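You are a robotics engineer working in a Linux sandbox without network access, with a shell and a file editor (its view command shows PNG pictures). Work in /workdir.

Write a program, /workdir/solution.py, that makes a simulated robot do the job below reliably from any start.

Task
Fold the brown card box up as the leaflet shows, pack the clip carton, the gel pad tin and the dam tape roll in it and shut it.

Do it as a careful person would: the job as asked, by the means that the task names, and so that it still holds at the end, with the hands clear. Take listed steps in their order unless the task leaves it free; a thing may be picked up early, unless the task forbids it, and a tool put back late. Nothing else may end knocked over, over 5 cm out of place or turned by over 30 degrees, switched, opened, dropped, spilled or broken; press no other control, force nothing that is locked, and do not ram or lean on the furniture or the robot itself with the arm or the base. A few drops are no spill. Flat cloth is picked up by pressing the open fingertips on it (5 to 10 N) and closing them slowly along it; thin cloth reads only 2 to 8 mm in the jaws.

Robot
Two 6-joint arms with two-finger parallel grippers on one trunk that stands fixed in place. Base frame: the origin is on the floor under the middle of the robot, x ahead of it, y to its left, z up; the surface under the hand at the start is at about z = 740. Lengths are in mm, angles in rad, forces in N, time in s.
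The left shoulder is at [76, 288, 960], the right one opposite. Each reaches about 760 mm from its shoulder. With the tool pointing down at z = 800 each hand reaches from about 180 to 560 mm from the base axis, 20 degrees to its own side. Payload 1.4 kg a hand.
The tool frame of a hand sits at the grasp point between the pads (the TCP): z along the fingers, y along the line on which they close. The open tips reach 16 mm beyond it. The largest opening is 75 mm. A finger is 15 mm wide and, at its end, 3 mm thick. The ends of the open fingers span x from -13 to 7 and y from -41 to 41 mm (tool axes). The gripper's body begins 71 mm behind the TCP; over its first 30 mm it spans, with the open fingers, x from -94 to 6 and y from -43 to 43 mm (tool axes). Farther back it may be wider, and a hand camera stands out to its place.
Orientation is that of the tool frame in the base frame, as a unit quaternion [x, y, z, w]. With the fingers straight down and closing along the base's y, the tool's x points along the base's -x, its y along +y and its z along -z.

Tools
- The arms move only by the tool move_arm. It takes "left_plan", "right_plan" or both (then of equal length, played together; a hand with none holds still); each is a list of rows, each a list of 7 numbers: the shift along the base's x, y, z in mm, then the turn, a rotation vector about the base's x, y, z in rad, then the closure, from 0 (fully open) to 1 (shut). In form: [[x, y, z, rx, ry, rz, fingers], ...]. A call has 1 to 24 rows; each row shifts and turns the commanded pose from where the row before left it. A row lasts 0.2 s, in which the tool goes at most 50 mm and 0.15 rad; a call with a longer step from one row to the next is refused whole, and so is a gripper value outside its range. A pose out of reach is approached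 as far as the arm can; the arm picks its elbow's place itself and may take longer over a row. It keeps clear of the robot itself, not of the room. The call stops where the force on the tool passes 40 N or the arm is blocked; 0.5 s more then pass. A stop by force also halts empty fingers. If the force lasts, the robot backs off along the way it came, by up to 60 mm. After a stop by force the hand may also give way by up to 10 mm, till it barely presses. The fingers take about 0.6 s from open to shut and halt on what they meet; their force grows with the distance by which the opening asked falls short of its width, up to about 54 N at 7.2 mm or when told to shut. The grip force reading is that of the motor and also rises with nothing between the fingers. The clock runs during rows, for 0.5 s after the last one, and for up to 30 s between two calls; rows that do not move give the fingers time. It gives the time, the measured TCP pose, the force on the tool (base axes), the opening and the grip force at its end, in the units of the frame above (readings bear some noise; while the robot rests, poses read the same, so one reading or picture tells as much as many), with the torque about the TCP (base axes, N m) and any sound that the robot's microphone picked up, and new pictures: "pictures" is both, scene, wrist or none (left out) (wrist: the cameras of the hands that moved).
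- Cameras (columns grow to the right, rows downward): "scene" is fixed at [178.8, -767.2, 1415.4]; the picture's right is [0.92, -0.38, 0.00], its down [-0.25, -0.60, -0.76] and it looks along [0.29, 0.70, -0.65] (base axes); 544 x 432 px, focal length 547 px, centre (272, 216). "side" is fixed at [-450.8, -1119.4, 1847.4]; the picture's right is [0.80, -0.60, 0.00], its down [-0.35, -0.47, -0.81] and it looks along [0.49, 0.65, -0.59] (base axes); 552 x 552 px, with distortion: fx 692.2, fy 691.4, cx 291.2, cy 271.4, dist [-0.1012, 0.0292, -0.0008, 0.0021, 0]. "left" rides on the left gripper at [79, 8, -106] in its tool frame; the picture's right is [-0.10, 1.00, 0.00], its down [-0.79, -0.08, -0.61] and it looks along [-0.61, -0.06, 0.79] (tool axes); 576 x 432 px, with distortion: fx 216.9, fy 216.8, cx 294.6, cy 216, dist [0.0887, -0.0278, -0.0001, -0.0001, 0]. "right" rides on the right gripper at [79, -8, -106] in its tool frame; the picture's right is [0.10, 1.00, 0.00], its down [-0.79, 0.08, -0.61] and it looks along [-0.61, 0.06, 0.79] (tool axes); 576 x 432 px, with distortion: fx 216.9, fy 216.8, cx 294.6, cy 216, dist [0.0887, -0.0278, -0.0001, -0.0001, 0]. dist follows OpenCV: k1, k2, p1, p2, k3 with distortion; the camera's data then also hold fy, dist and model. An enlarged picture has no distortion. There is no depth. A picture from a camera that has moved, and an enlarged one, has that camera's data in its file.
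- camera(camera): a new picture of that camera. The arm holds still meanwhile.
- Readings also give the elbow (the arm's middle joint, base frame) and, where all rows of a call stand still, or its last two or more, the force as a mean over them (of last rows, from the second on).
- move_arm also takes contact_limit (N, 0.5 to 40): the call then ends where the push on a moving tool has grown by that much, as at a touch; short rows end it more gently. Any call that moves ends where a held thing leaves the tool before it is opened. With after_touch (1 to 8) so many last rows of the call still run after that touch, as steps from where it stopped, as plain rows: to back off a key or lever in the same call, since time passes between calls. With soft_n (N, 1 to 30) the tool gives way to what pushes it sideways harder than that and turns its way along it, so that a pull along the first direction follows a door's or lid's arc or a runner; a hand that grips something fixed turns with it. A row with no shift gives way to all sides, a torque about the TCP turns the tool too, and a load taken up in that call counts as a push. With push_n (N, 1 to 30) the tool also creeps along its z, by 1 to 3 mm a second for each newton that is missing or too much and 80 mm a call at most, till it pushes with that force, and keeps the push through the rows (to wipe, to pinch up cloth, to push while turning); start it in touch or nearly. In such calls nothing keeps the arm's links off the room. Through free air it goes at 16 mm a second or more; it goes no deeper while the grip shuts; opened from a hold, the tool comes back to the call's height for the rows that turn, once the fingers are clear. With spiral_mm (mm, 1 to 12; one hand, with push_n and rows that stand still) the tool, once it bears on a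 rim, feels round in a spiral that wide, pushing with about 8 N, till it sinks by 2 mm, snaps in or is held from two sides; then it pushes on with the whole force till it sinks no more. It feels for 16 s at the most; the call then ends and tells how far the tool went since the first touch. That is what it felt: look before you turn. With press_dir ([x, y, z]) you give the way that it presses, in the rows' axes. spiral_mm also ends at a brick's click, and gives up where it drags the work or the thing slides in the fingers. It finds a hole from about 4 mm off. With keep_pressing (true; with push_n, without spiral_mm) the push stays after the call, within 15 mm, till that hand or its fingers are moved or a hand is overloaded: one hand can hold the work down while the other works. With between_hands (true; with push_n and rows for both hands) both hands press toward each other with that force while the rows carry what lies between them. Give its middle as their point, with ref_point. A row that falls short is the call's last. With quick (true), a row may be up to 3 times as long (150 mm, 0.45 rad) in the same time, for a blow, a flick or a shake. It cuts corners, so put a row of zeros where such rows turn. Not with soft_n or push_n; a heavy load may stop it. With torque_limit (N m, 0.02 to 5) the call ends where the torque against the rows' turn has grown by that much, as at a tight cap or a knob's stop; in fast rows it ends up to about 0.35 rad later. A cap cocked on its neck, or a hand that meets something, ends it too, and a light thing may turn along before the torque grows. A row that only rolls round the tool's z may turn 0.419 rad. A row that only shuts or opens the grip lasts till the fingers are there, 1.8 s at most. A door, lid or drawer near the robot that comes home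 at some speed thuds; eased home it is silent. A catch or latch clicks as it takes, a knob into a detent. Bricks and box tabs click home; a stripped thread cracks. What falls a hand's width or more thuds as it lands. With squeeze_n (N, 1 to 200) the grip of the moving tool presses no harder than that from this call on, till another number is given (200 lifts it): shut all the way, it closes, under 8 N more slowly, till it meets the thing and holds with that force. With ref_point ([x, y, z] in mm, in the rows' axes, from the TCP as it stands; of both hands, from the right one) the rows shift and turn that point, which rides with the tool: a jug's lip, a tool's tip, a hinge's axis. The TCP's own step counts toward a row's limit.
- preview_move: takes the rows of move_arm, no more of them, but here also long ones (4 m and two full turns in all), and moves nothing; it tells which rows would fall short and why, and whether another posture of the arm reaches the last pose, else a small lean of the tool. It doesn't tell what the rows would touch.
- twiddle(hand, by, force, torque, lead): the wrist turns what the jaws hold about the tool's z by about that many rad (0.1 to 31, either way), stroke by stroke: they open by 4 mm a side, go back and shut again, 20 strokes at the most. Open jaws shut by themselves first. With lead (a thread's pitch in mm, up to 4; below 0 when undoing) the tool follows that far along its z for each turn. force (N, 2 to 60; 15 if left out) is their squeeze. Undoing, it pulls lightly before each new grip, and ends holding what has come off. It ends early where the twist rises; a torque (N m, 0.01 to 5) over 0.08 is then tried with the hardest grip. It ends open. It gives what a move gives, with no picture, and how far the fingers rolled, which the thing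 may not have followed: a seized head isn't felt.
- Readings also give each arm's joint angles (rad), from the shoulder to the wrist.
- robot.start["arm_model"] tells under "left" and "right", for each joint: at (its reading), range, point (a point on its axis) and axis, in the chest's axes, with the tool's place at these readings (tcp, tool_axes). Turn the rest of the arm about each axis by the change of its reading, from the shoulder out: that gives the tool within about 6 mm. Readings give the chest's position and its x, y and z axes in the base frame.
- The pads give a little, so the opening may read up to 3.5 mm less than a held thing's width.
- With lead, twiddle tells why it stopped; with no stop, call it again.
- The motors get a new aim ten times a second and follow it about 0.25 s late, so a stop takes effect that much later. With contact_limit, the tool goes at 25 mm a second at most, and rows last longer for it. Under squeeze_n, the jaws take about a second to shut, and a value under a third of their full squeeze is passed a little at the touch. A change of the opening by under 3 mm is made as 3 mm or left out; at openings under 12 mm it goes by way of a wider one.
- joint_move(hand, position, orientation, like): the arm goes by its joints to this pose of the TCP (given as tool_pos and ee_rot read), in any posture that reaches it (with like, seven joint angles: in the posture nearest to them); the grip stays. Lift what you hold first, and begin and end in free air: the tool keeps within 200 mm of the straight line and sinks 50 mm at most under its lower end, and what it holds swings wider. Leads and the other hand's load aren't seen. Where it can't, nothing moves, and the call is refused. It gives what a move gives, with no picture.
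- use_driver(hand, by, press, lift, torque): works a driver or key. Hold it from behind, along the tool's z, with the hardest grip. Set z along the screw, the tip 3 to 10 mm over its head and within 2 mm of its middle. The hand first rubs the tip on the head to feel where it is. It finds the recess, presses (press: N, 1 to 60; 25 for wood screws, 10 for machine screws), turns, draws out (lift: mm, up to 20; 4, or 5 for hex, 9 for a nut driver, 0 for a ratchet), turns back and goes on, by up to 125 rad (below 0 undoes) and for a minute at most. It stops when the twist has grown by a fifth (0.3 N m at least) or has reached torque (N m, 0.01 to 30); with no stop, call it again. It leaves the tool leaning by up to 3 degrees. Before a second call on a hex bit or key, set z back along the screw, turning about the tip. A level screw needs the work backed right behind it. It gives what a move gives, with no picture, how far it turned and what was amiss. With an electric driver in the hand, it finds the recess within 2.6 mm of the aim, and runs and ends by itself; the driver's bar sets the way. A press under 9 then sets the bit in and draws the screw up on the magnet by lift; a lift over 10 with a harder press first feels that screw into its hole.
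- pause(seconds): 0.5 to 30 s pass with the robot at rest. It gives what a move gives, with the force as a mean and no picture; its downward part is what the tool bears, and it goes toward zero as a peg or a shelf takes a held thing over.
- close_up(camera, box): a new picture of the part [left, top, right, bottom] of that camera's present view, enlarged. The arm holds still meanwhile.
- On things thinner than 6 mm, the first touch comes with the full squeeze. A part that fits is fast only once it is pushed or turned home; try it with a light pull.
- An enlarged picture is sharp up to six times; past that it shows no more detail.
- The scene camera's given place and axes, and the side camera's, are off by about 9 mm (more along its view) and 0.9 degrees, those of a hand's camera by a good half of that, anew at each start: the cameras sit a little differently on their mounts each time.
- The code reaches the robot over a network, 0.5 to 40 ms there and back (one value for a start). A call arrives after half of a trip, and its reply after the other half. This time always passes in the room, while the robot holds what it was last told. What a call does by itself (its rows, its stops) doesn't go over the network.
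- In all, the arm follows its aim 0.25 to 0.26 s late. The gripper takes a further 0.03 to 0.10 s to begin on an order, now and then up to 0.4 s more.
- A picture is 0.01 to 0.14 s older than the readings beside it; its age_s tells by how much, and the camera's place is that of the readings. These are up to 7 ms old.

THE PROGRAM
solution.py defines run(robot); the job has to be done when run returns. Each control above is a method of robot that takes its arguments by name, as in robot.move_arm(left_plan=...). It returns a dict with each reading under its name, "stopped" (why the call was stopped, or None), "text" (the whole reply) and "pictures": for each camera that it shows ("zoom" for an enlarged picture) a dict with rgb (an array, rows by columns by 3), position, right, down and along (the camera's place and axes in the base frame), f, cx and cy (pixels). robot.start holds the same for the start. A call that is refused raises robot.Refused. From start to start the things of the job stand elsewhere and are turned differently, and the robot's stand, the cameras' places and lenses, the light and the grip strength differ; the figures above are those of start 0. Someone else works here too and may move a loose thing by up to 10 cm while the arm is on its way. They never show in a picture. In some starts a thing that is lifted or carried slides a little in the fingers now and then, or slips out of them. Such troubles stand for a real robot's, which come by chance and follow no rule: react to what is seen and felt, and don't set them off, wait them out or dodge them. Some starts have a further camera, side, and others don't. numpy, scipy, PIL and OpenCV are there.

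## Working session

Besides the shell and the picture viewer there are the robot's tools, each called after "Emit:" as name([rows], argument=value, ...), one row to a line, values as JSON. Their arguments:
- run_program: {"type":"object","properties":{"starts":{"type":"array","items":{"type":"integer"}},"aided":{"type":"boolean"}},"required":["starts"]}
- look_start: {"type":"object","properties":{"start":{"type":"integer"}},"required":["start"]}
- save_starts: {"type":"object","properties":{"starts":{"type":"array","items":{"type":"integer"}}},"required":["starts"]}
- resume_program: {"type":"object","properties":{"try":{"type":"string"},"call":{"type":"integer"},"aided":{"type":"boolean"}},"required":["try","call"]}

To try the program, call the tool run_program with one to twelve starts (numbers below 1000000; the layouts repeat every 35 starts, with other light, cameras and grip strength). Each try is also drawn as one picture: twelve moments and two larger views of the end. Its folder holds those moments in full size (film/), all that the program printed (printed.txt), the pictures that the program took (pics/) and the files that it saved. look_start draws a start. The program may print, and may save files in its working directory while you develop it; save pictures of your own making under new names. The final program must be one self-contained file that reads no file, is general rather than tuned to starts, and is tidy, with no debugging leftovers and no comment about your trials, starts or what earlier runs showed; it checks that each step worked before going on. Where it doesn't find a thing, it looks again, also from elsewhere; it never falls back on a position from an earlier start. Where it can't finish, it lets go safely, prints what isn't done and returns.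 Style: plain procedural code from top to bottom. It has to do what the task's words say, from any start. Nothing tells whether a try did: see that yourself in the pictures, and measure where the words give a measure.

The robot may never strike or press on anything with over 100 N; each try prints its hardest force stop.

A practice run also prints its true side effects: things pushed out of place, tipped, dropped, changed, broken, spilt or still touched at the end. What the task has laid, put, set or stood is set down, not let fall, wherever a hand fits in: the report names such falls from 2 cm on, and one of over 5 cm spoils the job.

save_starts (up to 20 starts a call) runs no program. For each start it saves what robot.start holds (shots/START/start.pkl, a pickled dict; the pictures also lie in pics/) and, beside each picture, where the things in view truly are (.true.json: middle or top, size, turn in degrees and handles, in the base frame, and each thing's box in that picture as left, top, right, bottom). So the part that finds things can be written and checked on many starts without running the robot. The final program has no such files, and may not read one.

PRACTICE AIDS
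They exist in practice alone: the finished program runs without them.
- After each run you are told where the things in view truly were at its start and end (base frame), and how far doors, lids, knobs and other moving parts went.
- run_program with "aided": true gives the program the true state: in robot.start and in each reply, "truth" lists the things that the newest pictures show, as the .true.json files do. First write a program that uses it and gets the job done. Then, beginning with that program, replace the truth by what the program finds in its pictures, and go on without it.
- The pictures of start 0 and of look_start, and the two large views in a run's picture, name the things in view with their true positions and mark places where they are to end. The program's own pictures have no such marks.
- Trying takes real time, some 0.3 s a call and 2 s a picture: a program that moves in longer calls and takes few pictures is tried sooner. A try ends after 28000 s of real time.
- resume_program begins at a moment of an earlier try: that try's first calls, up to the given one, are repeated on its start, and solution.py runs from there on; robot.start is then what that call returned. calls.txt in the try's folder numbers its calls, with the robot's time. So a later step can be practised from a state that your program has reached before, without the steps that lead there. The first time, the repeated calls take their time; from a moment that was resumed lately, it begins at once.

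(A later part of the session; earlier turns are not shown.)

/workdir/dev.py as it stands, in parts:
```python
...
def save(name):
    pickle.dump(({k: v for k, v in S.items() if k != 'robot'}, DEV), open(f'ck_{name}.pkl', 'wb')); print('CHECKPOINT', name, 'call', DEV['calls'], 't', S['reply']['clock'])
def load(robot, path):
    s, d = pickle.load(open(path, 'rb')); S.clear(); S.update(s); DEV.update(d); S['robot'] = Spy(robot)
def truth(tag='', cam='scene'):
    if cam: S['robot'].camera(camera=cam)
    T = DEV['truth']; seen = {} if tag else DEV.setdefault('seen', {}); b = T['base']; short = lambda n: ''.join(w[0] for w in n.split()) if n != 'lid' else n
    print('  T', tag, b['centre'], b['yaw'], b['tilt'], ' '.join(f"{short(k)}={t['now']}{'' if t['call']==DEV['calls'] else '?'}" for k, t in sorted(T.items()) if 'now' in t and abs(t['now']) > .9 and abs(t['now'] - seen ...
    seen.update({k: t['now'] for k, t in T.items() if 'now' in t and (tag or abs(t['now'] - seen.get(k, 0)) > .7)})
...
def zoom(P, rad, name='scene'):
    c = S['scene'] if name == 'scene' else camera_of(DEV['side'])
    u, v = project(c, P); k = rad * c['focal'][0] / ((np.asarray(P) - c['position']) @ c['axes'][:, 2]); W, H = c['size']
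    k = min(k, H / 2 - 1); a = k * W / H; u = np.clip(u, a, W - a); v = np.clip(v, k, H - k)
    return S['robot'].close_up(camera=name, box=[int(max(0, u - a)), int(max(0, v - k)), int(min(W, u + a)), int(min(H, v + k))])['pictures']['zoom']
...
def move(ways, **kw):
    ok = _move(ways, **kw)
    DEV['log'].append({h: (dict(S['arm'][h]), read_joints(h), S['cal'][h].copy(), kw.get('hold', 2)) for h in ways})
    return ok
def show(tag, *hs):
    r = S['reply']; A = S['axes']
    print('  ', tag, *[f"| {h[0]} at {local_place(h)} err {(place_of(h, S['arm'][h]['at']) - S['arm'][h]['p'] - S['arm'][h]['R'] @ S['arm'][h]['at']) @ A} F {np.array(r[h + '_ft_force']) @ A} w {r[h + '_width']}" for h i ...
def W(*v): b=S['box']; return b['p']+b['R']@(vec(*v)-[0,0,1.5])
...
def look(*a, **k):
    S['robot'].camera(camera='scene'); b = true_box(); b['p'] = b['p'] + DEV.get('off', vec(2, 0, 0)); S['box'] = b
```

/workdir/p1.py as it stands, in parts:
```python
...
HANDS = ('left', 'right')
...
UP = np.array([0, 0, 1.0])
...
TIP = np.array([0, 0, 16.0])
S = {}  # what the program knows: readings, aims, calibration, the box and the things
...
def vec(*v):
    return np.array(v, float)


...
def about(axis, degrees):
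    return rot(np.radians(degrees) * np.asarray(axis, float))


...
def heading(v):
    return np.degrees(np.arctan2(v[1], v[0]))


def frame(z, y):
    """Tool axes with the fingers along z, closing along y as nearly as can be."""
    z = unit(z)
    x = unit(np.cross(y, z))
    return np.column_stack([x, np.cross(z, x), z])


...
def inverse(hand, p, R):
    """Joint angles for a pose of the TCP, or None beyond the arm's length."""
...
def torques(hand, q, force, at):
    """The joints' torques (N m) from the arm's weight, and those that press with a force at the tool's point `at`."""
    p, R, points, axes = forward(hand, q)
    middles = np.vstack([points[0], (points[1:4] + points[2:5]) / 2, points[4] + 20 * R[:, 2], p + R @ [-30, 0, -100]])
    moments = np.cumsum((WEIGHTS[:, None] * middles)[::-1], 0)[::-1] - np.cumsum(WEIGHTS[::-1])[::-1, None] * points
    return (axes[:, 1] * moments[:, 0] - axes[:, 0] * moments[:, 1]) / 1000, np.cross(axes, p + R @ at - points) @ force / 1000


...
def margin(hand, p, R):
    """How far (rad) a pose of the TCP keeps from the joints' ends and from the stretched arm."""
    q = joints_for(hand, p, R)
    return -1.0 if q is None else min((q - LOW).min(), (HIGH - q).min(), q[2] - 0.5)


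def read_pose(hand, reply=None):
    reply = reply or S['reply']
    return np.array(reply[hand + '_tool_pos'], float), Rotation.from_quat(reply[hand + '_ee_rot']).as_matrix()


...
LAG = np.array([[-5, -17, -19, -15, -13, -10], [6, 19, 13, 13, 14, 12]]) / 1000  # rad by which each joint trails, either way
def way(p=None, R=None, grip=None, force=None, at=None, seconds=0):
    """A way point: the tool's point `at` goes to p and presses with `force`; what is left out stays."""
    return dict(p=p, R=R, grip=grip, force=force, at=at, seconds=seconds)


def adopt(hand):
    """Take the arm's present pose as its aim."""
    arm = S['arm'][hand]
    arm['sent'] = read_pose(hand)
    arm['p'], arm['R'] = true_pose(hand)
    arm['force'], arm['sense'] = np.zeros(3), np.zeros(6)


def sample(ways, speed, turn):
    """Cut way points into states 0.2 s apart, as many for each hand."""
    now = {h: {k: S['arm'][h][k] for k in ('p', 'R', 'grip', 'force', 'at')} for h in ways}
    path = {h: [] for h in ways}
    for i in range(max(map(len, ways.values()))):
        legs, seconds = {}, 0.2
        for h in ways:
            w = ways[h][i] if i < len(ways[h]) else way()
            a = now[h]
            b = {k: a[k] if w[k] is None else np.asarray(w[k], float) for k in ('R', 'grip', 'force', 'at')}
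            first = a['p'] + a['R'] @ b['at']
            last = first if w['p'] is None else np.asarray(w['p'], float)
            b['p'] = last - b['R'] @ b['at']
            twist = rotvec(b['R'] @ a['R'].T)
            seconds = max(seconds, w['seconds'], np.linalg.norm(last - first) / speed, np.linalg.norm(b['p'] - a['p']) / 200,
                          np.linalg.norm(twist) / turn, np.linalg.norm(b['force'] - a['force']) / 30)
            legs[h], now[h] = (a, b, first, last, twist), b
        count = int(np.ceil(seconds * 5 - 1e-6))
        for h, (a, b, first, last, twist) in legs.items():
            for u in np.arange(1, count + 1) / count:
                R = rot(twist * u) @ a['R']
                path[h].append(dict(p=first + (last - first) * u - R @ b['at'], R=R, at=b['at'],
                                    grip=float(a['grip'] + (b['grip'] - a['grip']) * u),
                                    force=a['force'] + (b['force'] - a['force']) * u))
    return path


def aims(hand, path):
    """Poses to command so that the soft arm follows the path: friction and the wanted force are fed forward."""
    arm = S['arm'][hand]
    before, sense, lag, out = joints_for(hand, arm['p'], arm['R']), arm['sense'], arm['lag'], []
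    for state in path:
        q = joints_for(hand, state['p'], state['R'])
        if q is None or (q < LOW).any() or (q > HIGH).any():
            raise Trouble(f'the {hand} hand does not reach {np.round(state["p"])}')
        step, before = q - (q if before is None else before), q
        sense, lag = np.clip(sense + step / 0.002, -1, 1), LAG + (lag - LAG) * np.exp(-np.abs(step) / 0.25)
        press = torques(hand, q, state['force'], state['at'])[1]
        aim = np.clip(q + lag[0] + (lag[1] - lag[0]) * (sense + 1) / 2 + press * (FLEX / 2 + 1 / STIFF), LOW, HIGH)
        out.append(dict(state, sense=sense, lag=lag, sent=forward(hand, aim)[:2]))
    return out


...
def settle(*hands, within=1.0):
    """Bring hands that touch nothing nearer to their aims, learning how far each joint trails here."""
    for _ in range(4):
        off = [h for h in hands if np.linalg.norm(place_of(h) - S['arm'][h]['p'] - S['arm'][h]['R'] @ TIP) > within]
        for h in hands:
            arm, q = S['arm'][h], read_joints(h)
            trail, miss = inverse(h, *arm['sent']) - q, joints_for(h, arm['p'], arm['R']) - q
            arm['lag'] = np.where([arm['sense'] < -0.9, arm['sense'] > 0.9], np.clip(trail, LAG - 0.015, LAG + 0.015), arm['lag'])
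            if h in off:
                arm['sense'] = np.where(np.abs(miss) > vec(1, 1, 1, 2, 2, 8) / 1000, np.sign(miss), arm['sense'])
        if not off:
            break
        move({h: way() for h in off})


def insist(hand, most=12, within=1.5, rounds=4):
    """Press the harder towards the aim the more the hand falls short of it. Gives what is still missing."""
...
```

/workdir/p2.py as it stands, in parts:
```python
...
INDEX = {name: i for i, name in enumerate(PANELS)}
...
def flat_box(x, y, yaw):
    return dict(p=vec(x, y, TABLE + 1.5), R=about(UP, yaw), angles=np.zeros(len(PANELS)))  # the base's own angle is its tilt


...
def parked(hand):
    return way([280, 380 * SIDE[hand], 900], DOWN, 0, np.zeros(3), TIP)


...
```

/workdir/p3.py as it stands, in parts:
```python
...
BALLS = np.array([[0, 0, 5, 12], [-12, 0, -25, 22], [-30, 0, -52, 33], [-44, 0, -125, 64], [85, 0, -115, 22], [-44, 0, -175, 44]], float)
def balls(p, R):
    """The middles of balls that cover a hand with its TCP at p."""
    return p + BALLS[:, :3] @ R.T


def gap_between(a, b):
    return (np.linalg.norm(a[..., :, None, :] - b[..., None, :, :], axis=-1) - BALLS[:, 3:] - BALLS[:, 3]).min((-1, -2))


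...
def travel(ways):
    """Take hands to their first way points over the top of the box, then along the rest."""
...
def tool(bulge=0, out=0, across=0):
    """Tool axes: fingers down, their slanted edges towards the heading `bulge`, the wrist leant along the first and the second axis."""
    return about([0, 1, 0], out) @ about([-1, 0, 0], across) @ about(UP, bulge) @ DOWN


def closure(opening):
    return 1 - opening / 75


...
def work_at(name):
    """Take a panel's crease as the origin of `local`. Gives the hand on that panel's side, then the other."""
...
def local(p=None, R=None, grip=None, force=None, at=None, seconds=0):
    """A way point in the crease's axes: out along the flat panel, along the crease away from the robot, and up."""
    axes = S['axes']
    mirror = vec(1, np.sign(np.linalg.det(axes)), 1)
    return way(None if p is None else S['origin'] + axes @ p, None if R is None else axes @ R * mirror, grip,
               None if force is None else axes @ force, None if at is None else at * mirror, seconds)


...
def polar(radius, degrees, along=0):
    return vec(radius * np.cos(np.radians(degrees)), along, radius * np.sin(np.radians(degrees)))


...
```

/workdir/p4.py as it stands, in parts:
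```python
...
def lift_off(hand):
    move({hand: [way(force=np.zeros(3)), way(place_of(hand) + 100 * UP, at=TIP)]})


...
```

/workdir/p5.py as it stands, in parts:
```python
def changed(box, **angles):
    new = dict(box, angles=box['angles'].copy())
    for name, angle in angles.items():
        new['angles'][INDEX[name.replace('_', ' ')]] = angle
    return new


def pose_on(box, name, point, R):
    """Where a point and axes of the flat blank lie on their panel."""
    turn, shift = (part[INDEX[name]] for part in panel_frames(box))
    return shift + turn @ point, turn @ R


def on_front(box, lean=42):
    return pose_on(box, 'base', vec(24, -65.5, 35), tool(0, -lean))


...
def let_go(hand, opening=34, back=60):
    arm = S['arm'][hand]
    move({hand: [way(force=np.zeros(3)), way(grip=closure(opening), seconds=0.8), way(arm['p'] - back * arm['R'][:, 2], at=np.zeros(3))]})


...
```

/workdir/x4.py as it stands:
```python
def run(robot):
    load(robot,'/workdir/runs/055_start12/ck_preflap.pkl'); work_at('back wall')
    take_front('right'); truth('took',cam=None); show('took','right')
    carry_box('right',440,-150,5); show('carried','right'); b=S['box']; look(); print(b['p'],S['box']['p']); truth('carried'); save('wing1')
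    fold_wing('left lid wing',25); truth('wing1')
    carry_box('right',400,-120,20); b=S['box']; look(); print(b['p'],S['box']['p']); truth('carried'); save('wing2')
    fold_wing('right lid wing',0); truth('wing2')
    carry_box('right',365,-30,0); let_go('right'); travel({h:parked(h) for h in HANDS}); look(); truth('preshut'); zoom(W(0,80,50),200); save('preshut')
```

```bash
cd /workdir; grep -h -m2 "short by" runs/0{48,49,50,51}_start12/printed.txt | cut -c1-400 | head -3; python - <<'E'
import re
s=open('p1.py').read()
s=s.replace("""def aims(hand, path):""","""def friction(hand, q):
    \"\"\"By what factor each joint's friction exceeds its usual value: the shoulder's grows with its load.\"\"\"
    return vec(1, 0.28 + abs(torques(hand, q, np.zeros(3), TIP)[0][1]) / 10, 1, 1, 1, 1)


def aims(hand, path):""")
s=s.replace("aim = np.clip(q + lag[0] + (lag[1] - lag[0]) * (sense + 1) / 2 + press","aim = np.clip(q + (lag[0] + (lag[1] - lag[0]) * (sense + 1) / 2) * friction(hand, q) + press")
s=s.replace("trail, miss = inverse(h, *arm['sent']) - q, joints_for","trail, miss = (inverse(h, *arm['sent']) - q) / friction(h, q), joints_for")
s=s.replace("""def sample(ways, speed, turn):""","""def resync(hand):
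    \"\"\"Make sure of what the arm is commanded to, after a call that fell short. The hand must be in free air.\"\"\"
    p, R = read_pose(hand)
    S['reply'] = S['robot'].joint_move(hand=hand, position=p.tolist(), orientation=Rotation.from_matrix(R).as_quat().tolist())
    adopt(hand)
    S['arm'][hand].update(sent=(p, R), lag=LAG)


def sample(ways, speed, turn):""")
open('p1.py','w').write(s)
s=open('x4.py').read()
s=s.replace("work_at('back wall')\n","work_at('back wall'); resync('right'); resync('left')\n",1)
open('x4.py','w').write(s)
E
./mk.sh p1.py p2.py p3.py p4.py p5.py dev.py x4.py; python dry.py 2>&1 | grep -v "c=-[48]"
```

```text
   STOP 211 None ['right hand out of reach, approached as far as the arm can: row 8 (row 8: the arm would meet the other arm; short by 2.0 mm and 0.052 rad)']
   STOP 212 None ['right hand out of reach, approached as far as the arm can: row 1 (row 1: the arm would meet the other arm; short by 11.0 mm and 0.017 rad)']
dry ok
```

Emit:
resume_program(try="055_start12", call=314, aided=true)

```text
start 12: the program ran to its end; ended at 703 s after 52 calls; force stops 0; side effects: none; picture: runs/059_start12/film.png
truly, at the start (base frame, mm): brown card box middle [316.0, -39.0, 741.0], turned -86.0 degrees; clip carton middle [433.0, -305.0, 750.0], turned 31.0 degrees; brown card box inside top [318.0, -39.0, 743.0], turned -86.0 degrees; gel pad tin middle [323.0, -341.0, 749.0], turned -97.0 degrees; dam tape roll middle [405.0, 160.0, 749.0], turned -166.0 degrees; brown card box left side middle [308.0, 72.0, 741.0], turned to 0.0 degrees (shut 90.0, open 0.0); brown card box left front ear middle [214.0, 65.0, 741.0], turned to -0.0 degrees (shut 90.0, open 0.0); brown card box front wall middle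 [223.0, -46.0, 741.0], turned to -0.0 degrees (shut 90.0, open 0.0); brown card box wall top middle [195.0, -48.0, 741.0], turned to -0.0 degrees (shut 90.0, open 0.0); brown card box inner wall middle [168.0, -50.0, 741.0], turned to -0.0 degrees (shut 90.0, open 0.0); brown card box left back ear middle [401.0, 78.0, 741.0], turned to 0.0 degrees (shut 90.0, open 0.0); brown card box back wall middle [410.0, -33.0, 741.0], turned to -0.0 degrees (shut 90.0, open 0.0); brown card box right side middle [324.0, -150.0, 741.0], turned to 0.0 degrees (shut 90.0, open 0.0); brown card box right front ear middle [229.0, -157.0, 741.0], turned to -0.0 degrees (shut 90.0, open 0.0); brown card box left lid wing middle [494.0, 74.0, 741.0], turned to 0.0 degrees (shut 90.0, open 0.0); brown card box right back ear middle [417.0, -143.0, 741.0], turned to 0.0 degrees (shut 90.0, open 0.0)
truly, at the end (base frame, mm): brown card box middle [372.0, -27.0, 741.0], turned 0.0 degrees; clip carton middle [433.0, -305.0, 750.0], turned 31.0 degrees; brown card box inside top [372.0, -25.0, 743.0], turned 0.0 degrees; gel pad tin middle [323.0, -341.0, 749.0], turned -97.0 degrees; dam tape roll middle [231.0, 260.0, 749.0], turned 80.0 degrees; brown card box lid flap middle [373.0, 198.0, 862.0], turned to -1.4 degrees (shut 90.0, open 0.0); brown card box left lid wing middle [290.0, 123.0, 827.0], turned to 88.7 degrees (shut 90.0, open 0.0); brown card box lid middle [373.0, 131.0, 811.0], turned to -0.5 degrees (shut 90.0, open 0.0); brown card box right lid wing middle [455.0, 122.0, 827.0], turned to 89.2 degrees (shut 90.0, open 0.0); brown card box wall top middle [372.0, -93.0, 791.0], turned to 87.8 degrees (shut 90.0, open 0.0); brown card box front wall middle [372.0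, -96.0, 766.0], turned to 89.4 degrees (shut 90.0, open 0.0); brown card box inner wall middle [372.0, -89.0, 767.0], turned to 91.4 degrees (shut 90.0, open 0.0); brown card box back wall middle [373.0, 62.0, 757.0], turned to 38.2 degrees (shut 90.0, open 0.0); brown card box left back ear middle [313.0, 39.0, 766.0], turned to 90.4 degrees (shut 90.0, open 0.0); brown card box left side middle [286.0, -26.0, 766.0], turned to 90.1 degrees (shut 90.0, open 0.0); brown card box right back ear middle [432.0, 40.0, 766.0], turned to 86.3 degrees (shut 90.0, open 0.0)
truly, parts that move: brown card box left side turns from 90 (shut) to 0 (open) degrees: 0 at the start, 0 to 90.2 on the way, 90.1 at the end; brown card box left front ear turns from 90 (shut) to 0 (open) degrees: -0 at the start, -0 to 90 on the way, 90 at the end; brown card box front wall turns from 90 (shut) to 0 (open) degrees: -0 at the start, -0 to 90.5 on the way, 89.4 at the end; brown card box wall top turns from 90 (shut) to 0 (open) degrees: -0 at the start, -0 to 89.2 on the way, 87.8 at the end; brown card box inner wall turns from 90 (shut) to 0 (open) degrees: -0 at the start, -0 to 91.6 on the way, 91.4 at the end; brown card box left back ear turns from 90 (shut) to 0 (open) degrees: 0 at the start, 0 to 90.5 on the way, 90.4 at the end; brown card box back wall turns from 90 (shut) to 0 (open) degrees: -0 at the start, -0 to 53.3 on the way, 38.2 at the end; brown card box right side turns from 90 (shut) to 0 (open) degrees: 0 at the start, 0 to 89.2 on the way, 89.2 at the end
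 0.9 -4.9 16.1] w 8.6 gap 149
  T  [443.0, -145.0, 741.0] 7.0 0 bw=51.8 llw=103.7 lid=3.2 rbe=86.5
   107 | l at [-10.9  -2.8 143. ] err [-0.6  4.   1.6] F [ 4.4 -4.1  0.1] w 1.9 | r at [-196.4  110.3   39.2] err [3.2 3.8 4.2] F [ 0.  -4.1 15.6] w 8.6 gap 102
  T  [441.0, -145.0, 741.0] 9.0 0 bw=52.5 llw=149.3 lid=4.0 lf=-1.3
   153 | l at [  1.7  14.6 134.6] err [-0.7  2.1  0.5] F [-0.1  3.1  2.9] w 1.9 | r at [-195.3  110.6   38.9] err [4.3 4.  3.9] F [-1.1 -3.2 15.4] w 8.6 gap 122
  T  [441.0, -145.0, 741.0] 9.0 0 llw=150.1 lf=-3.2
  T  [442.0, -144.0, 742.0] 8.0 0 bw=48.1 llw=93.4 lf=-1.4
  T  [442.0, -144.0, 742.0] 8.0 0 bw=38.0 lid=3.1
  T  [442.0, -144.0, 742.0] 8.0 1 llw=88.7
  T wing1 [442.0, -144.0, 742.0] 8.0 1 bw=38.2? fw=89.5 iw=91.5 lbe=90.5? lfe=89.6 llw=88.7 ls=90.1 lf=-1.4 rbe=86.3 rfe=89.6 rs=89.2 wt=89.1
[ 400.  -120.   741.5] [ 410.1 -123.1  741.5]
  T carried [408.0, -123.0, 741.0] 18.0 0 bw=38.2? fw=90.5 iw=91.5 lbe=90.5? lfe=90.0 llw=88.7 ls=90.1 lf=-1.4 rbe=86.3 rfe=90.0 rs=89.2 wt=89.1
CHECKPOINT wing2 call 344 t 658.0
  T  [407.0, -123.0, 741.0] 19.0 0 
   at | l at [105.9 101.4  93.6] err [0.6 1.4 0.5] F [0.7 0.8 3.3] w 55.9 gap 221
  T  [407.0, -123.0, 741.0] 19.0 0 
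   grip | l at [106.2 101.4  92.8] err [ 1.   1.4 -0.3] F [ 2.1 -0.6  2.8] w 1.9 gap 222
  T  [407.0, -123.0, 741.0] 19.0 0 rlw=40.3
   42 | l at [ 73.6 103.3 126.4] err [0.3 2.1 2.3] F [ 1.7 -0.2 -3.8] w 1.9 | r at [-162.7   86.1   39.5] err [-3.1  4.   4.5] F [ 0.4  4.3 10. ] w 8.6 gap 186
  T  [407.0, -123.0, 741.0] 19.0 0 bw=53.3 lid=3.9 rlw=96.6
   97 | l at [ 33.4  83.  145.7] err [-1.2  0.5  3.8] F [-4.6  6.   1.4] w 1.9 | r at [-162.6   86.    39.5] err [-3.   3.9  4.5] F [1.4 4.  9.7] w 8.6 gap 118
  T  [407.0, -123.0, 741.0] 19.0 0 bw=52.2 lid=4.7 lf=-13.6 rlw=150.5
   153 | l at [ 40.6  51.5 134.4] err [-0.8 -1.6  2.2] F [-2.7  1.9  2.9] w 1.9 | r at [-162.6   86.    39.4] err [-3.   3.9  4.4] F [0.5 3.3 8.2] w 8.6 gap 123
  T  [407.0, -123.0, 741.0] 19.0 0 
  T  [407.0, -123.0, 741.0] 19.0 0 bw=53.0 lf=-1.4 rlw=94.8
  T  [407.0, -123.0, 741.0] 19.0 0 bw=37.4 rlw=94.0
  T  [407.0, -123.0, 741.0] 19.0 0 bw=38.2 rlw=89.3
  T wing2 [407.0, -123.0, 741.0] 19.0 0 bw=38.2 fw=90.4 iw=91.5 lbe=90.4 lfe=90.0? llw=88.7? ls=90.1 lf=-1.4 rbe=86.3 rfe=89.9? rlw=89.3 rs=89.2 wt=89.1
  T preshut [372.0, -27.0, 741.0] 0.0 0 bw=38.2 fw=89.4 iw=91.4 lbe=90.4 lfe=90.0? llw=88.7 ls=90.1 lf=-1.4 rbe=86.3 rfe=89.9? rlw=89.2 rs=89.2? wt=87.8
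CHECKPOINT preshut call 366 t 703.4
```

```bash
cd /workdir; cat > an2.py <<'E'
import pickle,numpy as np,sys,itertools
G={}; exec(''.join(open(f).read() for f in ('p1.py','p2.py','p3.py','p4.py','p5.py')),G); globals().update(G)
np.set_printoptions(precision=2,suppress=True,linewidth=200)
s,D=pickle.load(open('runs/059_start12/ck_preshut.pkl','rb')); S.update(s)
S['cal']={h:np.zeros(17) for h in HANDS}
A=S['box']['angles'].copy(); A[0]=0
def M(h,p,R): return min(margin(h,p,R)/0.3,((balls(p,R)[:, 0] - BALLS[:, 3]).min() - 150) / 40,3)
out=[]; name='lid flap'
for lam,face in itertools.product((0,15,30,45),(1,)):
    R0=about(UP,lam)@frame([0,-1,0],[0,0,-face]); pt=vec(0,276,0); P=[]
    for a in np.linspace(0,112,6):
        bx=changed(dict(flat_box(0,0,0),angles=A),lid_flap=a,back_wall=38-10*a/112,lid=18*a/112); P.append(pose_on(bx,name,pt,R0))
    P.append((P[0][0]-40*P[0][1][:,2],P[0][1])); P.append((P[3][0]-50*P[3][1][:,2],P[3][1]))
    H=on_front(flat_box(0,0,0))
    for x,y,yaw in itertools.product((365,400,435),(-120,-70,-30,10,50,90),(-20,0,20,40)):
        Y=about(UP,yaw); E=[M('left',Y@p+[x,y,0],Y@R) for p,R in P]+[M('right',Y@H[0]+[x,y,0],Y@H[1])]
        out.append((min(E),lam,face,x,y,yaw,np.array(E),round(gap_between(balls(*P[5]),balls(H[0]+[0,0,0],H[1])+[0,0,0]))))
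print(P[0][1],P[0][0],H)
for o in sorted(out,key=lambda o:-o[0])[:25]: print(*o[1:])
E
python an2.py
```

```text
[[-0.71  0.    0.71]
 [-0.56  0.62 -0.56]
 [-0.44 -0.79 -0.44]] [  0.   232.12 868.94] (array([ 24. , -65.5, 776.5]), array([[-0.74,  0.  ,  0.67],
       [ 0.  ,  1.  ,  0.  ],
       [-0.67,  0.  , -0.74]]))
45 1 435 10 -20 [1.83 3.   3.   3.   2.95 1.86 1.68 2.98 3.  ] 5
45 1 400 10 -20 [1.8  3.   2.96 2.78 2.67 1.69 1.64 2.57 2.41] 5
45 1 435 -30 -20 [2.04 3.   3.   3.   2.73 1.63 1.86 3.   3.  ] 5
45 1 435 50 -20 [1.66 2.87 3.   3.   2.78 2.12 1.53 2.79 2.95] 5
45 1 365 10 -20 [1.77 2.7  2.49 2.35 2.29 1.49 1.59 2.17 1.54] 5
45 1 400 50 -20 [1.62 2.85 2.92 2.58 2.34 1.96 1.49 2.37 2.41] 5
45 1 400 -30 -20 [2.03 3.   3.   3.   2.59 1.46 1.83 2.85 2.41] 5
45 1 365 50 -20 [1.58 2.82 2.45 2.14 1.93 1.76 1.46 1.99 1.54] 5
45 1 435 -70 -20 [2.27 3.   3.   3.   2.54 1.44 2.09 3.   3.  ] 5
45 1 435 90 -20 [1.52 2.69 3.   2.94 2.53 1.83 1.44 2.67 2.89] 5
45 1 400 90 -20 [1.49 2.65 2.96 2.46 2.07 1.67 1.41 2.24 2.41] 5
45 1 365 90 -20 [1.45 2.6  2.49 2.01 1.64 1.44 1.39 1.85 1.54] 5
30 1 435 50 -20 [1.75 2.9  3.   3.   2.77 1.45 1.38 3.   2.95] -20
30 1 400 50 -20 [1.75 3.   3.   3.   2.69 1.33 1.6  3.   2.41] -20
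45 1 365 -30 -20 [2.01 2.64 2.6  2.64 2.45 1.28 1.8  2.17 1.54] 5
45 1 400 -70 -20 [2.28 3.   3.   3.   2.41 1.28 2.08 3.   2.41] 5
30 1 435 10 -20 [1.79 3.   3.   3.   2.61 1.28 1.76 3.   3.  ] -20
45 1 435 -120 -20 [2.58 3.   3.   3.   2.35 1.24 2.4  3.   2.63] 5
30 1 365 50 -20 [1.75 3.   3.   3.   2.6  1.22 1.73 2.53 1.54] -20
30 1 400 10 -20 [1.79 3.   3.   3.   2.53 1.18 1.75 3.   2.41] -20
45 1 435 90 0 [1.97 2.31 2.28 2.34 2.34 1.16 1.76 2.16 3.  ] 5
30 1 435 -30 -20 [1.87 3.   3.   3.   2.48 1.15 1.8  3.   3.  ] -20
45 1 365 -70 -20 [2.29 2.68 2.8  2.99 2.27 1.12 2.06 2.17 1.54] 5
45 1 400 -120 -20 [2.62 3.   3.   3.   2.23 1.11 2.42 3.   2.19] 5
30 1 365 10 -20 [1.78 3.   3.   3.   2.45 1.09 1.75 2.53 1.54] -20
```

```bash
cd /workdir; cat >> p5.py <<'E'


def fold_flap(top=112):
    """Take the flap by its faces and turn it over while the lid is lowered onto the table, which bears the strain."""
    hand, name, box = 'left', 'lid flap', S['box']
    point, R = vec(0, 278, 0), about(UP, 30) @ frame([0, -1, 0], [0, 0, -1])
    wall, lid, now = (box['angles'][INDEX[n]] for n in ('back wall', 'lid', name))

    def turned(part, flap):
        return pose_on(changed(box, base=wall * part, lid=lid + (15 - lid) * part, lid_flap=flap), name, point, R)

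    p, turn = turned(0, now)
    travel({hand: way(p - 45 * turn[:, 2], turn, closure(50), at=np.zeros(3))})
    settle(hand, within=2)
    move({hand: way(p)}, speed=60); truth(cam=hand); show('at', hand)
    move({hand: way(grip=1)}, hold=4); truth(cam=None); show('grip', hand)
    for parts in np.array_split(np.linspace(0, 1, 10)[1:], 3):
        move({hand: [way(*turned(part, now + (top - now) * part)) for part in parts]}, speed=80, turn=0.5); truth(cam=None); show(round(parts[-1], 1), hand)
    zoom(p, 200)
    S['robot'].pause(seconds=7); truth(cam=None)
    for parts in np.array_split(np.linspace(1, 0, 7)[1:], 3):
        move({hand: [way(*turned(part, top * (0.6 + 0.4 * part))) for part in parts]}, speed=80, turn=0.5); truth(cam=None)
    let_go(hand, 30); truth(cam=hand)
    S['box'] = changed(box, lid_flap=0.6 * top)


def shut_lid():
    """One hand bends the back wall and the lid over, while the other backs the box and then tucks the flap in."""
    behind, ahead = work_at('back wall')

    def fork(wall, lid, force):
        tip = polar(49.3, wall) + polar(32, wall + lid) + polar(2, wall + lid - 90)
        across = tip - polar(27, wall) - polar(1.5, wall - 90)
        R, opening = tool(90, min(66, 180 - heading(across[::2]))), np.linalg.norm(across) * (wall > 60)
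        return local(tip, R, closure(opening), polar(force, wall + lid + 90), vec(0, np.sign(R[2, 1]) * opening / 2, 16))

    def on_flap(lid, flap, off=0):
        return polar(49.3, 90) + polar(127.9, 90 + lid) + polar(28, 90 + lid + flap) + polar(2 + off, lid + flap)

    travel({ahead: [local([-165, 0, 45], tool(90, -58), 1, at=TIP), local([-141, 0, 36])], behind: dict(fork(55, 0, 0), p=local([170, 0, 45])['p'])})
    truth('ready', cam='scene'); save('ready')
    for state in ((38, 0, 0), (55, 0, 0), (70, 8, 1), (88, 24, 2), (90, 40, 2.5), (90, 55, 3), (90, 67, 3.3)):
        move({behind: fork(*state)}, speed=50); show(state, behind, ahead); truth(cam=None)
    insist(behind, 6, 2.5, 2); show('lid', behind); truth(cam=None); zoom(W(0, 0, 50), 150, 'side')
    save('lid')
    shut_2()


def shut_2():
    behind, ahead = work_at('back wall')

    def fork(wall, lid, force):
        tip = polar(49.3, wall) + polar(32, wall + lid) + polar(2, wall + lid - 90)
        across = tip - polar(27, wall) - polar(1.5, wall - 90)
        R, opening = tool(90, min(66, 180 - heading(across[::2]))), np.linalg.norm(across) * (wall > 60)
        return local(tip, R, closure(opening), polar(force, wall + lid + 90), vec(0, np.sign(R[2, 1]) * opening / 2, 16))

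    def on_flap(lid, flap, off=0):
        return polar(49.3, 90) + polar(127.9, 90 + lid) + polar(28, 90 + lid + flap) + polar(2 + off, lid + flap)

    flap = S['box']['angles'][INDEX['lid flap']]
    move({ahead: [local([-175, 0, 55]), local([-175, 0, 95], tool(90, -55)), local(on_flap(67, flap, 12))]}, speed=80); show('front', behind, ahead); truth(cam=ahead)
    for angle in np.linspace(flap, 108, 5):
        push = (angle - flap) / 11
        move({ahead: local(on_flap(67, angle), force=vec(push, 0, 0)), behind: local(force=vec(-0.7 * push - 1.3, 0, -3))}, speed=30); show(round(angle), behind, ahead); truth(cam=None)
    zoom(W(0, 0, 50), 150, 'side')
    for lid in (72, 77):
        move({ahead: local(on_flap(lid, 106)), behind: dict(fork(90, lid, 0), force=None)}, speed=30); show(lid, behind, ahead); truth(cam=None)
    save('tucked')
    move({ahead: [local(force=np.zeros(3)), local([-170, 0, 75]), local([-150, 0, 115]), local([-112, 0, 100], tool(90, -35))], behind: local(force=vec(-1.5, 0, -4))}, speed=60); show('away', behind, ahead); truth(cam=None)
    move({ahead: local([-112, 0, 51], force=-4 * UP), behind: fork(90, 90, 3)}, speed=30); show('down', behind, ahead); truth(cam=None)
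    move({ahead: local(force=-12 * UP)}); show('press', behind, ahead); truth(cam=None)
    S['robot'].pause(seconds=10); truth(cam=None)
    move({behind: [local(force=np.zeros(3)), local([30, 0, 100])]}); truth(cam=None)
    lift_off(ahead); truth('end'); zoom(W(0, 0, 50), 150, 'side')
E
cat > x4.py <<'E'
def run(robot):
    load(robot,'/workdir/runs/059_start12/ck_preshut.pkl'); work_at('back wall')
    fold_flap(); travel({h:parked(h) for h in HANDS}); look(); truth('flap'); save('flap')
    shut_lid()
E
./mk.sh p1.py p2.py p3.py p4.py p5.py dev.py x4.py; python dry.py -v
```

```text
dry ok   line 1095 fold_flap ['l m=0.39 x=173 c=21'] gap=555 [array([353., 239., 892.])]
   line 1097 fold_flap ['l m=0.57 x=205 c=25'] gap=536 [array([375., 208., 869.])]
!! line 1098 fold_flap ['l m=0.57 x=222 c=1'] gap=536 [array([375., 208., 869.])]
!! line 1100 fold_flap ['l m=0.59 x=222 c=-4'] gap=518 [array([375., 210., 856.])]
!! line 1100 fold_flap ['l m=0.67 x=222 c=-7'] gap=447 [array([375., 205., 833.])]
!! line 1100 fold_flap ['l m=0.76 x=222 c=-22'] gap=375 [array([375., 196., 800.])]
!! line 1104 fold_flap ['l m=0.81 x=222 c=-11'] gap=378 [array([375., 193., 829.])]
!! line 1104 fold_flap ['l m=0.93 x=222 c=-0'] gap=387 [array([375., 185., 856.])]
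   line 1104 fold_flap ['l m=0.96 x=222 c=23'] gap=394 [array([375., 174., 881.])]
   line 1057 let_go ['l m=0.72 x=192 c=18'] gap=380 [array([345., 161., 931.])]
   line 1226 run ['l m=0.33 x=173 c=20', 'r m=0.37 x=173 c=237'] gap=379 [array([280., 380., 916.]), array([ 280., -380.,  916.])]
   line 1122 shut_lid ['r m=0.34 x=173 c=20', 'l m=0.16 x=173 c=28'] gap=306 [array([ 374., -112.,  786.]), array([375., 227., 793.])]
!! line 1125 shut_lid ['l m=0.36 x=268 c=-16'] gap=202 [array([375., 122., 796.])]
!! line 1125 shut_lid ['l m=0.37 x=268 c=-26'] gap=187 [array([375., 105., 813.])]
!! line 1125 shut_lid ['l m=0.38 x=268 c=-37'] gap=173 [array([375.,  93., 800.])]
!! line 1125 shut_lid ['l m=0.39 x=268 c=-45'] gap=140 [array([374.,  59., 803.])]
!! line 1125 shut_lid ['l m=0.42 x=268 c=-44'] gap=129 [array([374.,  48., 799.])]
!! line 1125 shut_lid ['l m=0.50 x=268 c=-45'] gap=124 [array([374.,  44., 798.])]
!! line 1125 shut_lid ['l m=0.69 x=268 c=-35'] gap=122 [array([374.,  41., 797.])]
   line 1144 shut_2 ['r m=0.51 x=266 c=21'] gap=133 [array([ 374., -118.,  840.])]
!! line 1147 shut_2 ['r m=0.58 x=266 c=25', 'l m=0.69 x=268 c=-35'] gap=123 [array([ 374., -110.,  832.]), array([374.,  41., 797.])]
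!! line 1147 shut_2 ['r m=0.58 x=267 c=22', 'l m=0.69 x=268 c=-35'] gap=119 [array([ 374., -107.,  828.]), array([374.,  41., 797.])]
!! line 1147 shut_2 ['r m=0.59 x=267 c=22', 'l m=0.69 x=268 c=-35'] gap=114 [array([ 374., -102.,  826.]), array([374.,  41., 797.])]
!! line 1147 shut_2 ['r m=0.59 x=267 c=24', 'l m=0.69 x=268 c=-35'] gap=110 [array([374., -98., 823.]), array([374.,  41., 797.])]
!! line 1147 shut_2 ['r m=0.59 x=267 c=24', 'l m=0.69 x=268 c=-35'] gap=105 [array([374., -93., 822.]), array([374.,  41., 797.])]
!! line 1150 shut_2 ['r m=0.59 x=267 c=22', 'l m=0.72 x=268 c=-31'] gap=105 [array([374., -96., 812.]), array([374.,  40., 796.])]
!! line 1150 shut_2 ['r m=0.59 x=267 c=15', 'l m=0.77 x=268 c=-22'] gap=103 [array([374., -96., 801.]), array([374.,  39., 796.])]
!! line 1152 shut_2 ['r m=0.57 x=266 c=15', 'l m=0.80 x=268 c=-18'] gap=102 [array([374., -79., 855.]), array([374.,  39., 796.])]
!! line 1153 shut_2 ['r m=0.95 x=267 c=16', 'l m=0.82 x=268 c=-18'] gap=86 [array([374., -79., 806.]), array([374.,  36., 794.])]
   line 1154 shut_2 ['r m=0.95 x=267 c=16'] gap=86 [array([374., -79., 806.])]
!! line 1156 shut_2 ['l m=0.91 x=268 c=-17'] gap=86 [array([375.,  98., 842.])]
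   line 792 lift_off ['r m=0.80 x=267 c=16'] gap=147 [array([374., -78., 907.])]
```

Emit:
resume_program(try="059_start12", call=366, aided=true)

```text
start 12: the program ran to its end; ended at 789 s after 51 calls; force stops 0; side effects: none; picture: runs/060_start12/film.png
truly, at the start (base frame, mm): brown card box middle [316.0, -39.0, 741.0], turned -86.0 degrees; clip carton middle [433.0, -305.0, 750.0], turned 31.0 degrees; brown card box inside top [318.0, -39.0, 743.0], turned -86.0 degrees; gel pad tin middle [323.0, -341.0, 749.0], turned -97.0 degrees; dam tape roll middle [405.0, 160.0, 749.0], turned -166.0 degrees; brown card box left side middle [308.0, 72.0, 741.0], turned to 0.0 degrees (shut 90.0, open 0.0); brown card box left front ear middle [214.0, 65.0, 741.0], turned to -0.0 degrees (shut 90.0, open 0.0); brown card box front wall middle [223.0, -46.0, 741.0], turned to -0.0 degrees (shut 90.0, open 0.0); brown card box wall top middle [195.0, -48.0, 741.0], turned to -0.0 degrees (shut 90.0, open 0.0); brown card box inner wall middle [168.0, -50.0, 741.0], turned to -0.0 degrees (shut 90.0, open 0.0); brown card box left back ear middle [401.0, 78.0, 741.0], turned to 0.0 degrees (shut 90.0, open 0.0); brown card box back wall middle [410.0, -33.0, 741.0], turned to -0.0 degrees (shut 90.0, open 0.0); brown card box right side middle [324.0, -150.0, 741.0], turned to 0.0 degrees (shut 90.0, open 0.0); brown card box right front ear middle [229.0, -157.0, 741.0], turned to -0.0 degrees (shut 90.0, open 0.0); brown card box left lid wing middle [494.0, 74.0, 741.0], turned to 0.0 degrees (shut 90.0, open 0.0); brown card box right back ear middle [417.0, -143.0, 741.0], turned to 0.0 degrees (shut 90.0, open 0.0)
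truly, at the end (base frame, mm): brown card box middle [363.0, -140.0, 741.0], turned -4.0 degrees; clip carton middle [433.0, -305.0, 750.0], turned 31.0 degrees; brown card box inside top [363.0, -138.0, 743.0], turned -4.0 degrees; gel pad tin middle [323.0, -341.0, 749.0], turned -97.0 degrees; dam tape roll middle [231.0, 260.0, 749.0], turned 80.0 degrees; brown card box lid flap middle [375.0, 44.0, 887.0], turned to 67.2 degrees (shut 90.0, open 0.0); brown card box lid middle [372.0, 8.0, 822.0], turned to 0.6 degrees (shut 90.0, open 0.0); brown card box left back ear middle [308.0, -72.0, 766.0], turned to 91.7 degrees (shut 90.0, open 0.0); brown card box back wall middle [369.0, -54.0, 759.0], turned to 45.3 degrees (shut 90.0, open 0.0); brown card box wall top middle [359.0, -206.0, 791.0], turned to 87.2 degrees (shut 90.0, open 0.0); brown card box left lid wing middle [289.0, 2.0, 837.0], turned to 88.6 degrees (shut 90.0, open 0.0); brown card box right back ear middle [427.0, -76.0, 766.0], turned to 86.2 degrees (shut 90.0, open 0.0); brown card box left side middle [277.0, -135.0, 766.0], turned to 89.9 degrees (shut 90.0, open 0.0); brown card box right lid wing middle [454.0, -8.0, 837.0], turned to 89.1 degrees (shut 90.0, open 0.0); brown card box inner wall middle [359.0, -202.0, 767.0], turned to 92.0 degrees (shut 90.0, open 0.0); brown card box front wall middle [359.0, -209.0, 766.0], turned to 89.4 degrees (shut 90.0, open 0.0)
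truly, parts that move: brown card box left side turns from 90 (shut) to 0 (open) degrees: 0 at the start, 0 to 90.2 on the way, 89.9 at the end; brown card box left front ear turns from 90 (shut) to 0 (open) degrees: -0 at the start, -0 to -0 on the way, -0 at the end; brown card box front wall turns from 90 (shut) to 0 (open) degrees: -0 at the start, -0 to 90.5 on the way, 89.4 at the end; brown card box wall top turns from 90 (shut) to 0 (open) degrees: -0 at the start, -0 to 89.2 on the way, 87.2 at the end; brown card box inner wall turns from 90 (shut) to 0 (open) degrees: -0 at the start, -0 to 92 on the way, 92 at the end; brown card box left back ear turns from 90 (shut) to 0 (open) degrees: 0 at the start, 0 to 92.7 on the way, 91.7 at the end; brown card box back wall turns from 90 (shut) to 0 (open) degrees: -0 at the start, -0 to 90.6 on the way, 45.3 at the end; brown card box right side turns from 90 (shut) to 0 (open) degrees: 0 at the start, 0 to 89.2 on the way, 89.1 at the end
40.2 -10.6  73.2] err [-11.6 -10.6   9.6] F [ 1.1 -1.8 -2.9] w 47.5 | r at [-147.7   -1.6   90.1] err [-0.2 -1.6  0.4] F [-1.6  3.8  0.1] w 0.0 gap 119
  T  [362.0, -133.0, 742.0] -2.0 0 bw=52.7 lbe=91.8 rbe=86.6
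   67 | l at [-32.3  -0.4  61.6] err [-3.7 -0.4 -2.1] F [-0.6 -2.9  1. ] w 47.5 | r at [-139.1   -2.3   80.6] err [ 0.  -2.3 -0.5] F [-1.4  1.3  1.6] w 0.0 gap 121
  T  [362.0, -134.0, 741.0] -2.0 0 bw=50.1
   78 | l at [-32.3  -0.2  61.4] err [-3.6 -0.2 -2.3] F [ 0.2 -1.9  0.4] w 47.5 | r at [-134.1   -1.9   78.1] err [ 1.5 -1.9  0.5] F [-1.7  0.7  2.4] w 0.0 gap 115
  T  [362.0, -134.0, 741.0] -2.0 0 
   88 | l at [-32.3  -0.1  61.3] err [-3.7 -0.1 -2.4] F [ 0.7 -3.4  0.9] w 47.5 | r at [-127.6   -2.2   76.6] err [ 3.9 -2.2  1.7] F [-0.8  1.7  2.2] w 0.0 gap 108
  T  [362.0, -134.0, 741.0] -2.0 0 
   98 | l at [-32.7  -0.2  61.4] err [-4.  -0.2 -2.2] F [ 0.5 -3.5 -0.3] w 47.5 | r at [-122.5   -3.8   72.7] err [ 4.5 -3.8 -0. ] F [-0.8  0.4  1.2] w 0.0 gap 102
  T  [362.0, -134.0, 742.0] -2.0 0 
   108 | l at [-33.   -0.4  61.4] err [-4.3 -0.4 -2.3] F [ 1.3 -2.8  1. ] w 47.5 | r at [-115.5   -2.7   73.3] err [ 6.7 -2.7  1.7] F [-0.8  1.2  1.9] w 0.0 gap 95
  T  [362.0, -134.0, 741.0] -2.0 0 
   72 | l at [-33.4   2.3  60. ] err [-3.6  2.3 -1. ] F [ 2.  -3.2 -1.1] w 47.5 | r at [-118.5   -3.6   61.1] err [ 6.1 -3.6  0.2] F [ 0.2 -0.4  2.2] w 0.0 gap 95
  T  [363.0, -136.0, 741.0] -3.0 0 
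   77 | l at [-34.4   1.4  55.3] err [-3.7  1.4 -3.1] F [ 1.8 -2.9 -3.3] w 44.6 | r at [-119.6   -2.2   50.8] err [ 5.6 -2.2  0.8] F [1.  1.  3.2] w 0.0 gap 94
  T  [363.0, -138.0, 742.0] -3.0 0 
CHECKPOINT tucked call 409 t 767.7
   away | l at [-30.2   1.9  50.6] err [ 0.5  1.9 -7.8] F [ 0.3 -1.6 -1.1] w 44.6 | r at [-110.4   -1.9   98.6] err [ 1.6 -1.9 -1.4] F [-2.  -5.4  0.8] w 0.0 gap 104
  T  [363.0, -138.0, 741.0] -3.0 0 bw=48.3
   down | l at [-23.5   0.6  40.1] err [  8.5   0.6 -11.2] F [ 3.1 -3.1 -1.4] w 41.6 | r at [-119.4   -6.4   36.8] err [ -7.4  -6.4 -14.2] F [0.4 0.9 2.1] w 0.0 gap 102
  T  [363.0, -139.0, 741.0] -3.0 0 
   press | l at [-23.9   0.6  40.4] err [  8.1   0.6 -10.9] F [ 2.6 -3.4 -1.5] w 41.6 | r at [-137.1  -12.5   12.5] err [-25.1 -12.5 -38.5] F [0.8 0.7 3. ] w 0.0 gap 121
  T  [363.0, -139.0, 741.0] -3.0 0 
  T  [363.0, -140.0, 741.0] -4.0 0 
  T  [363.0, -140.0, 741.0] -4.0 0 bw=45.3
  T end [363.0, -140.0, 741.0] -4.0 0 bw=45.3 fw=89.4 iw=92.0 lbe=91.7 lfe=90.0? llw=88.6 ls=89.9 lf=67.2 rbe=86.2 rfe=89.6? rlw=89.1 rs=89.1? wt=87.2
```

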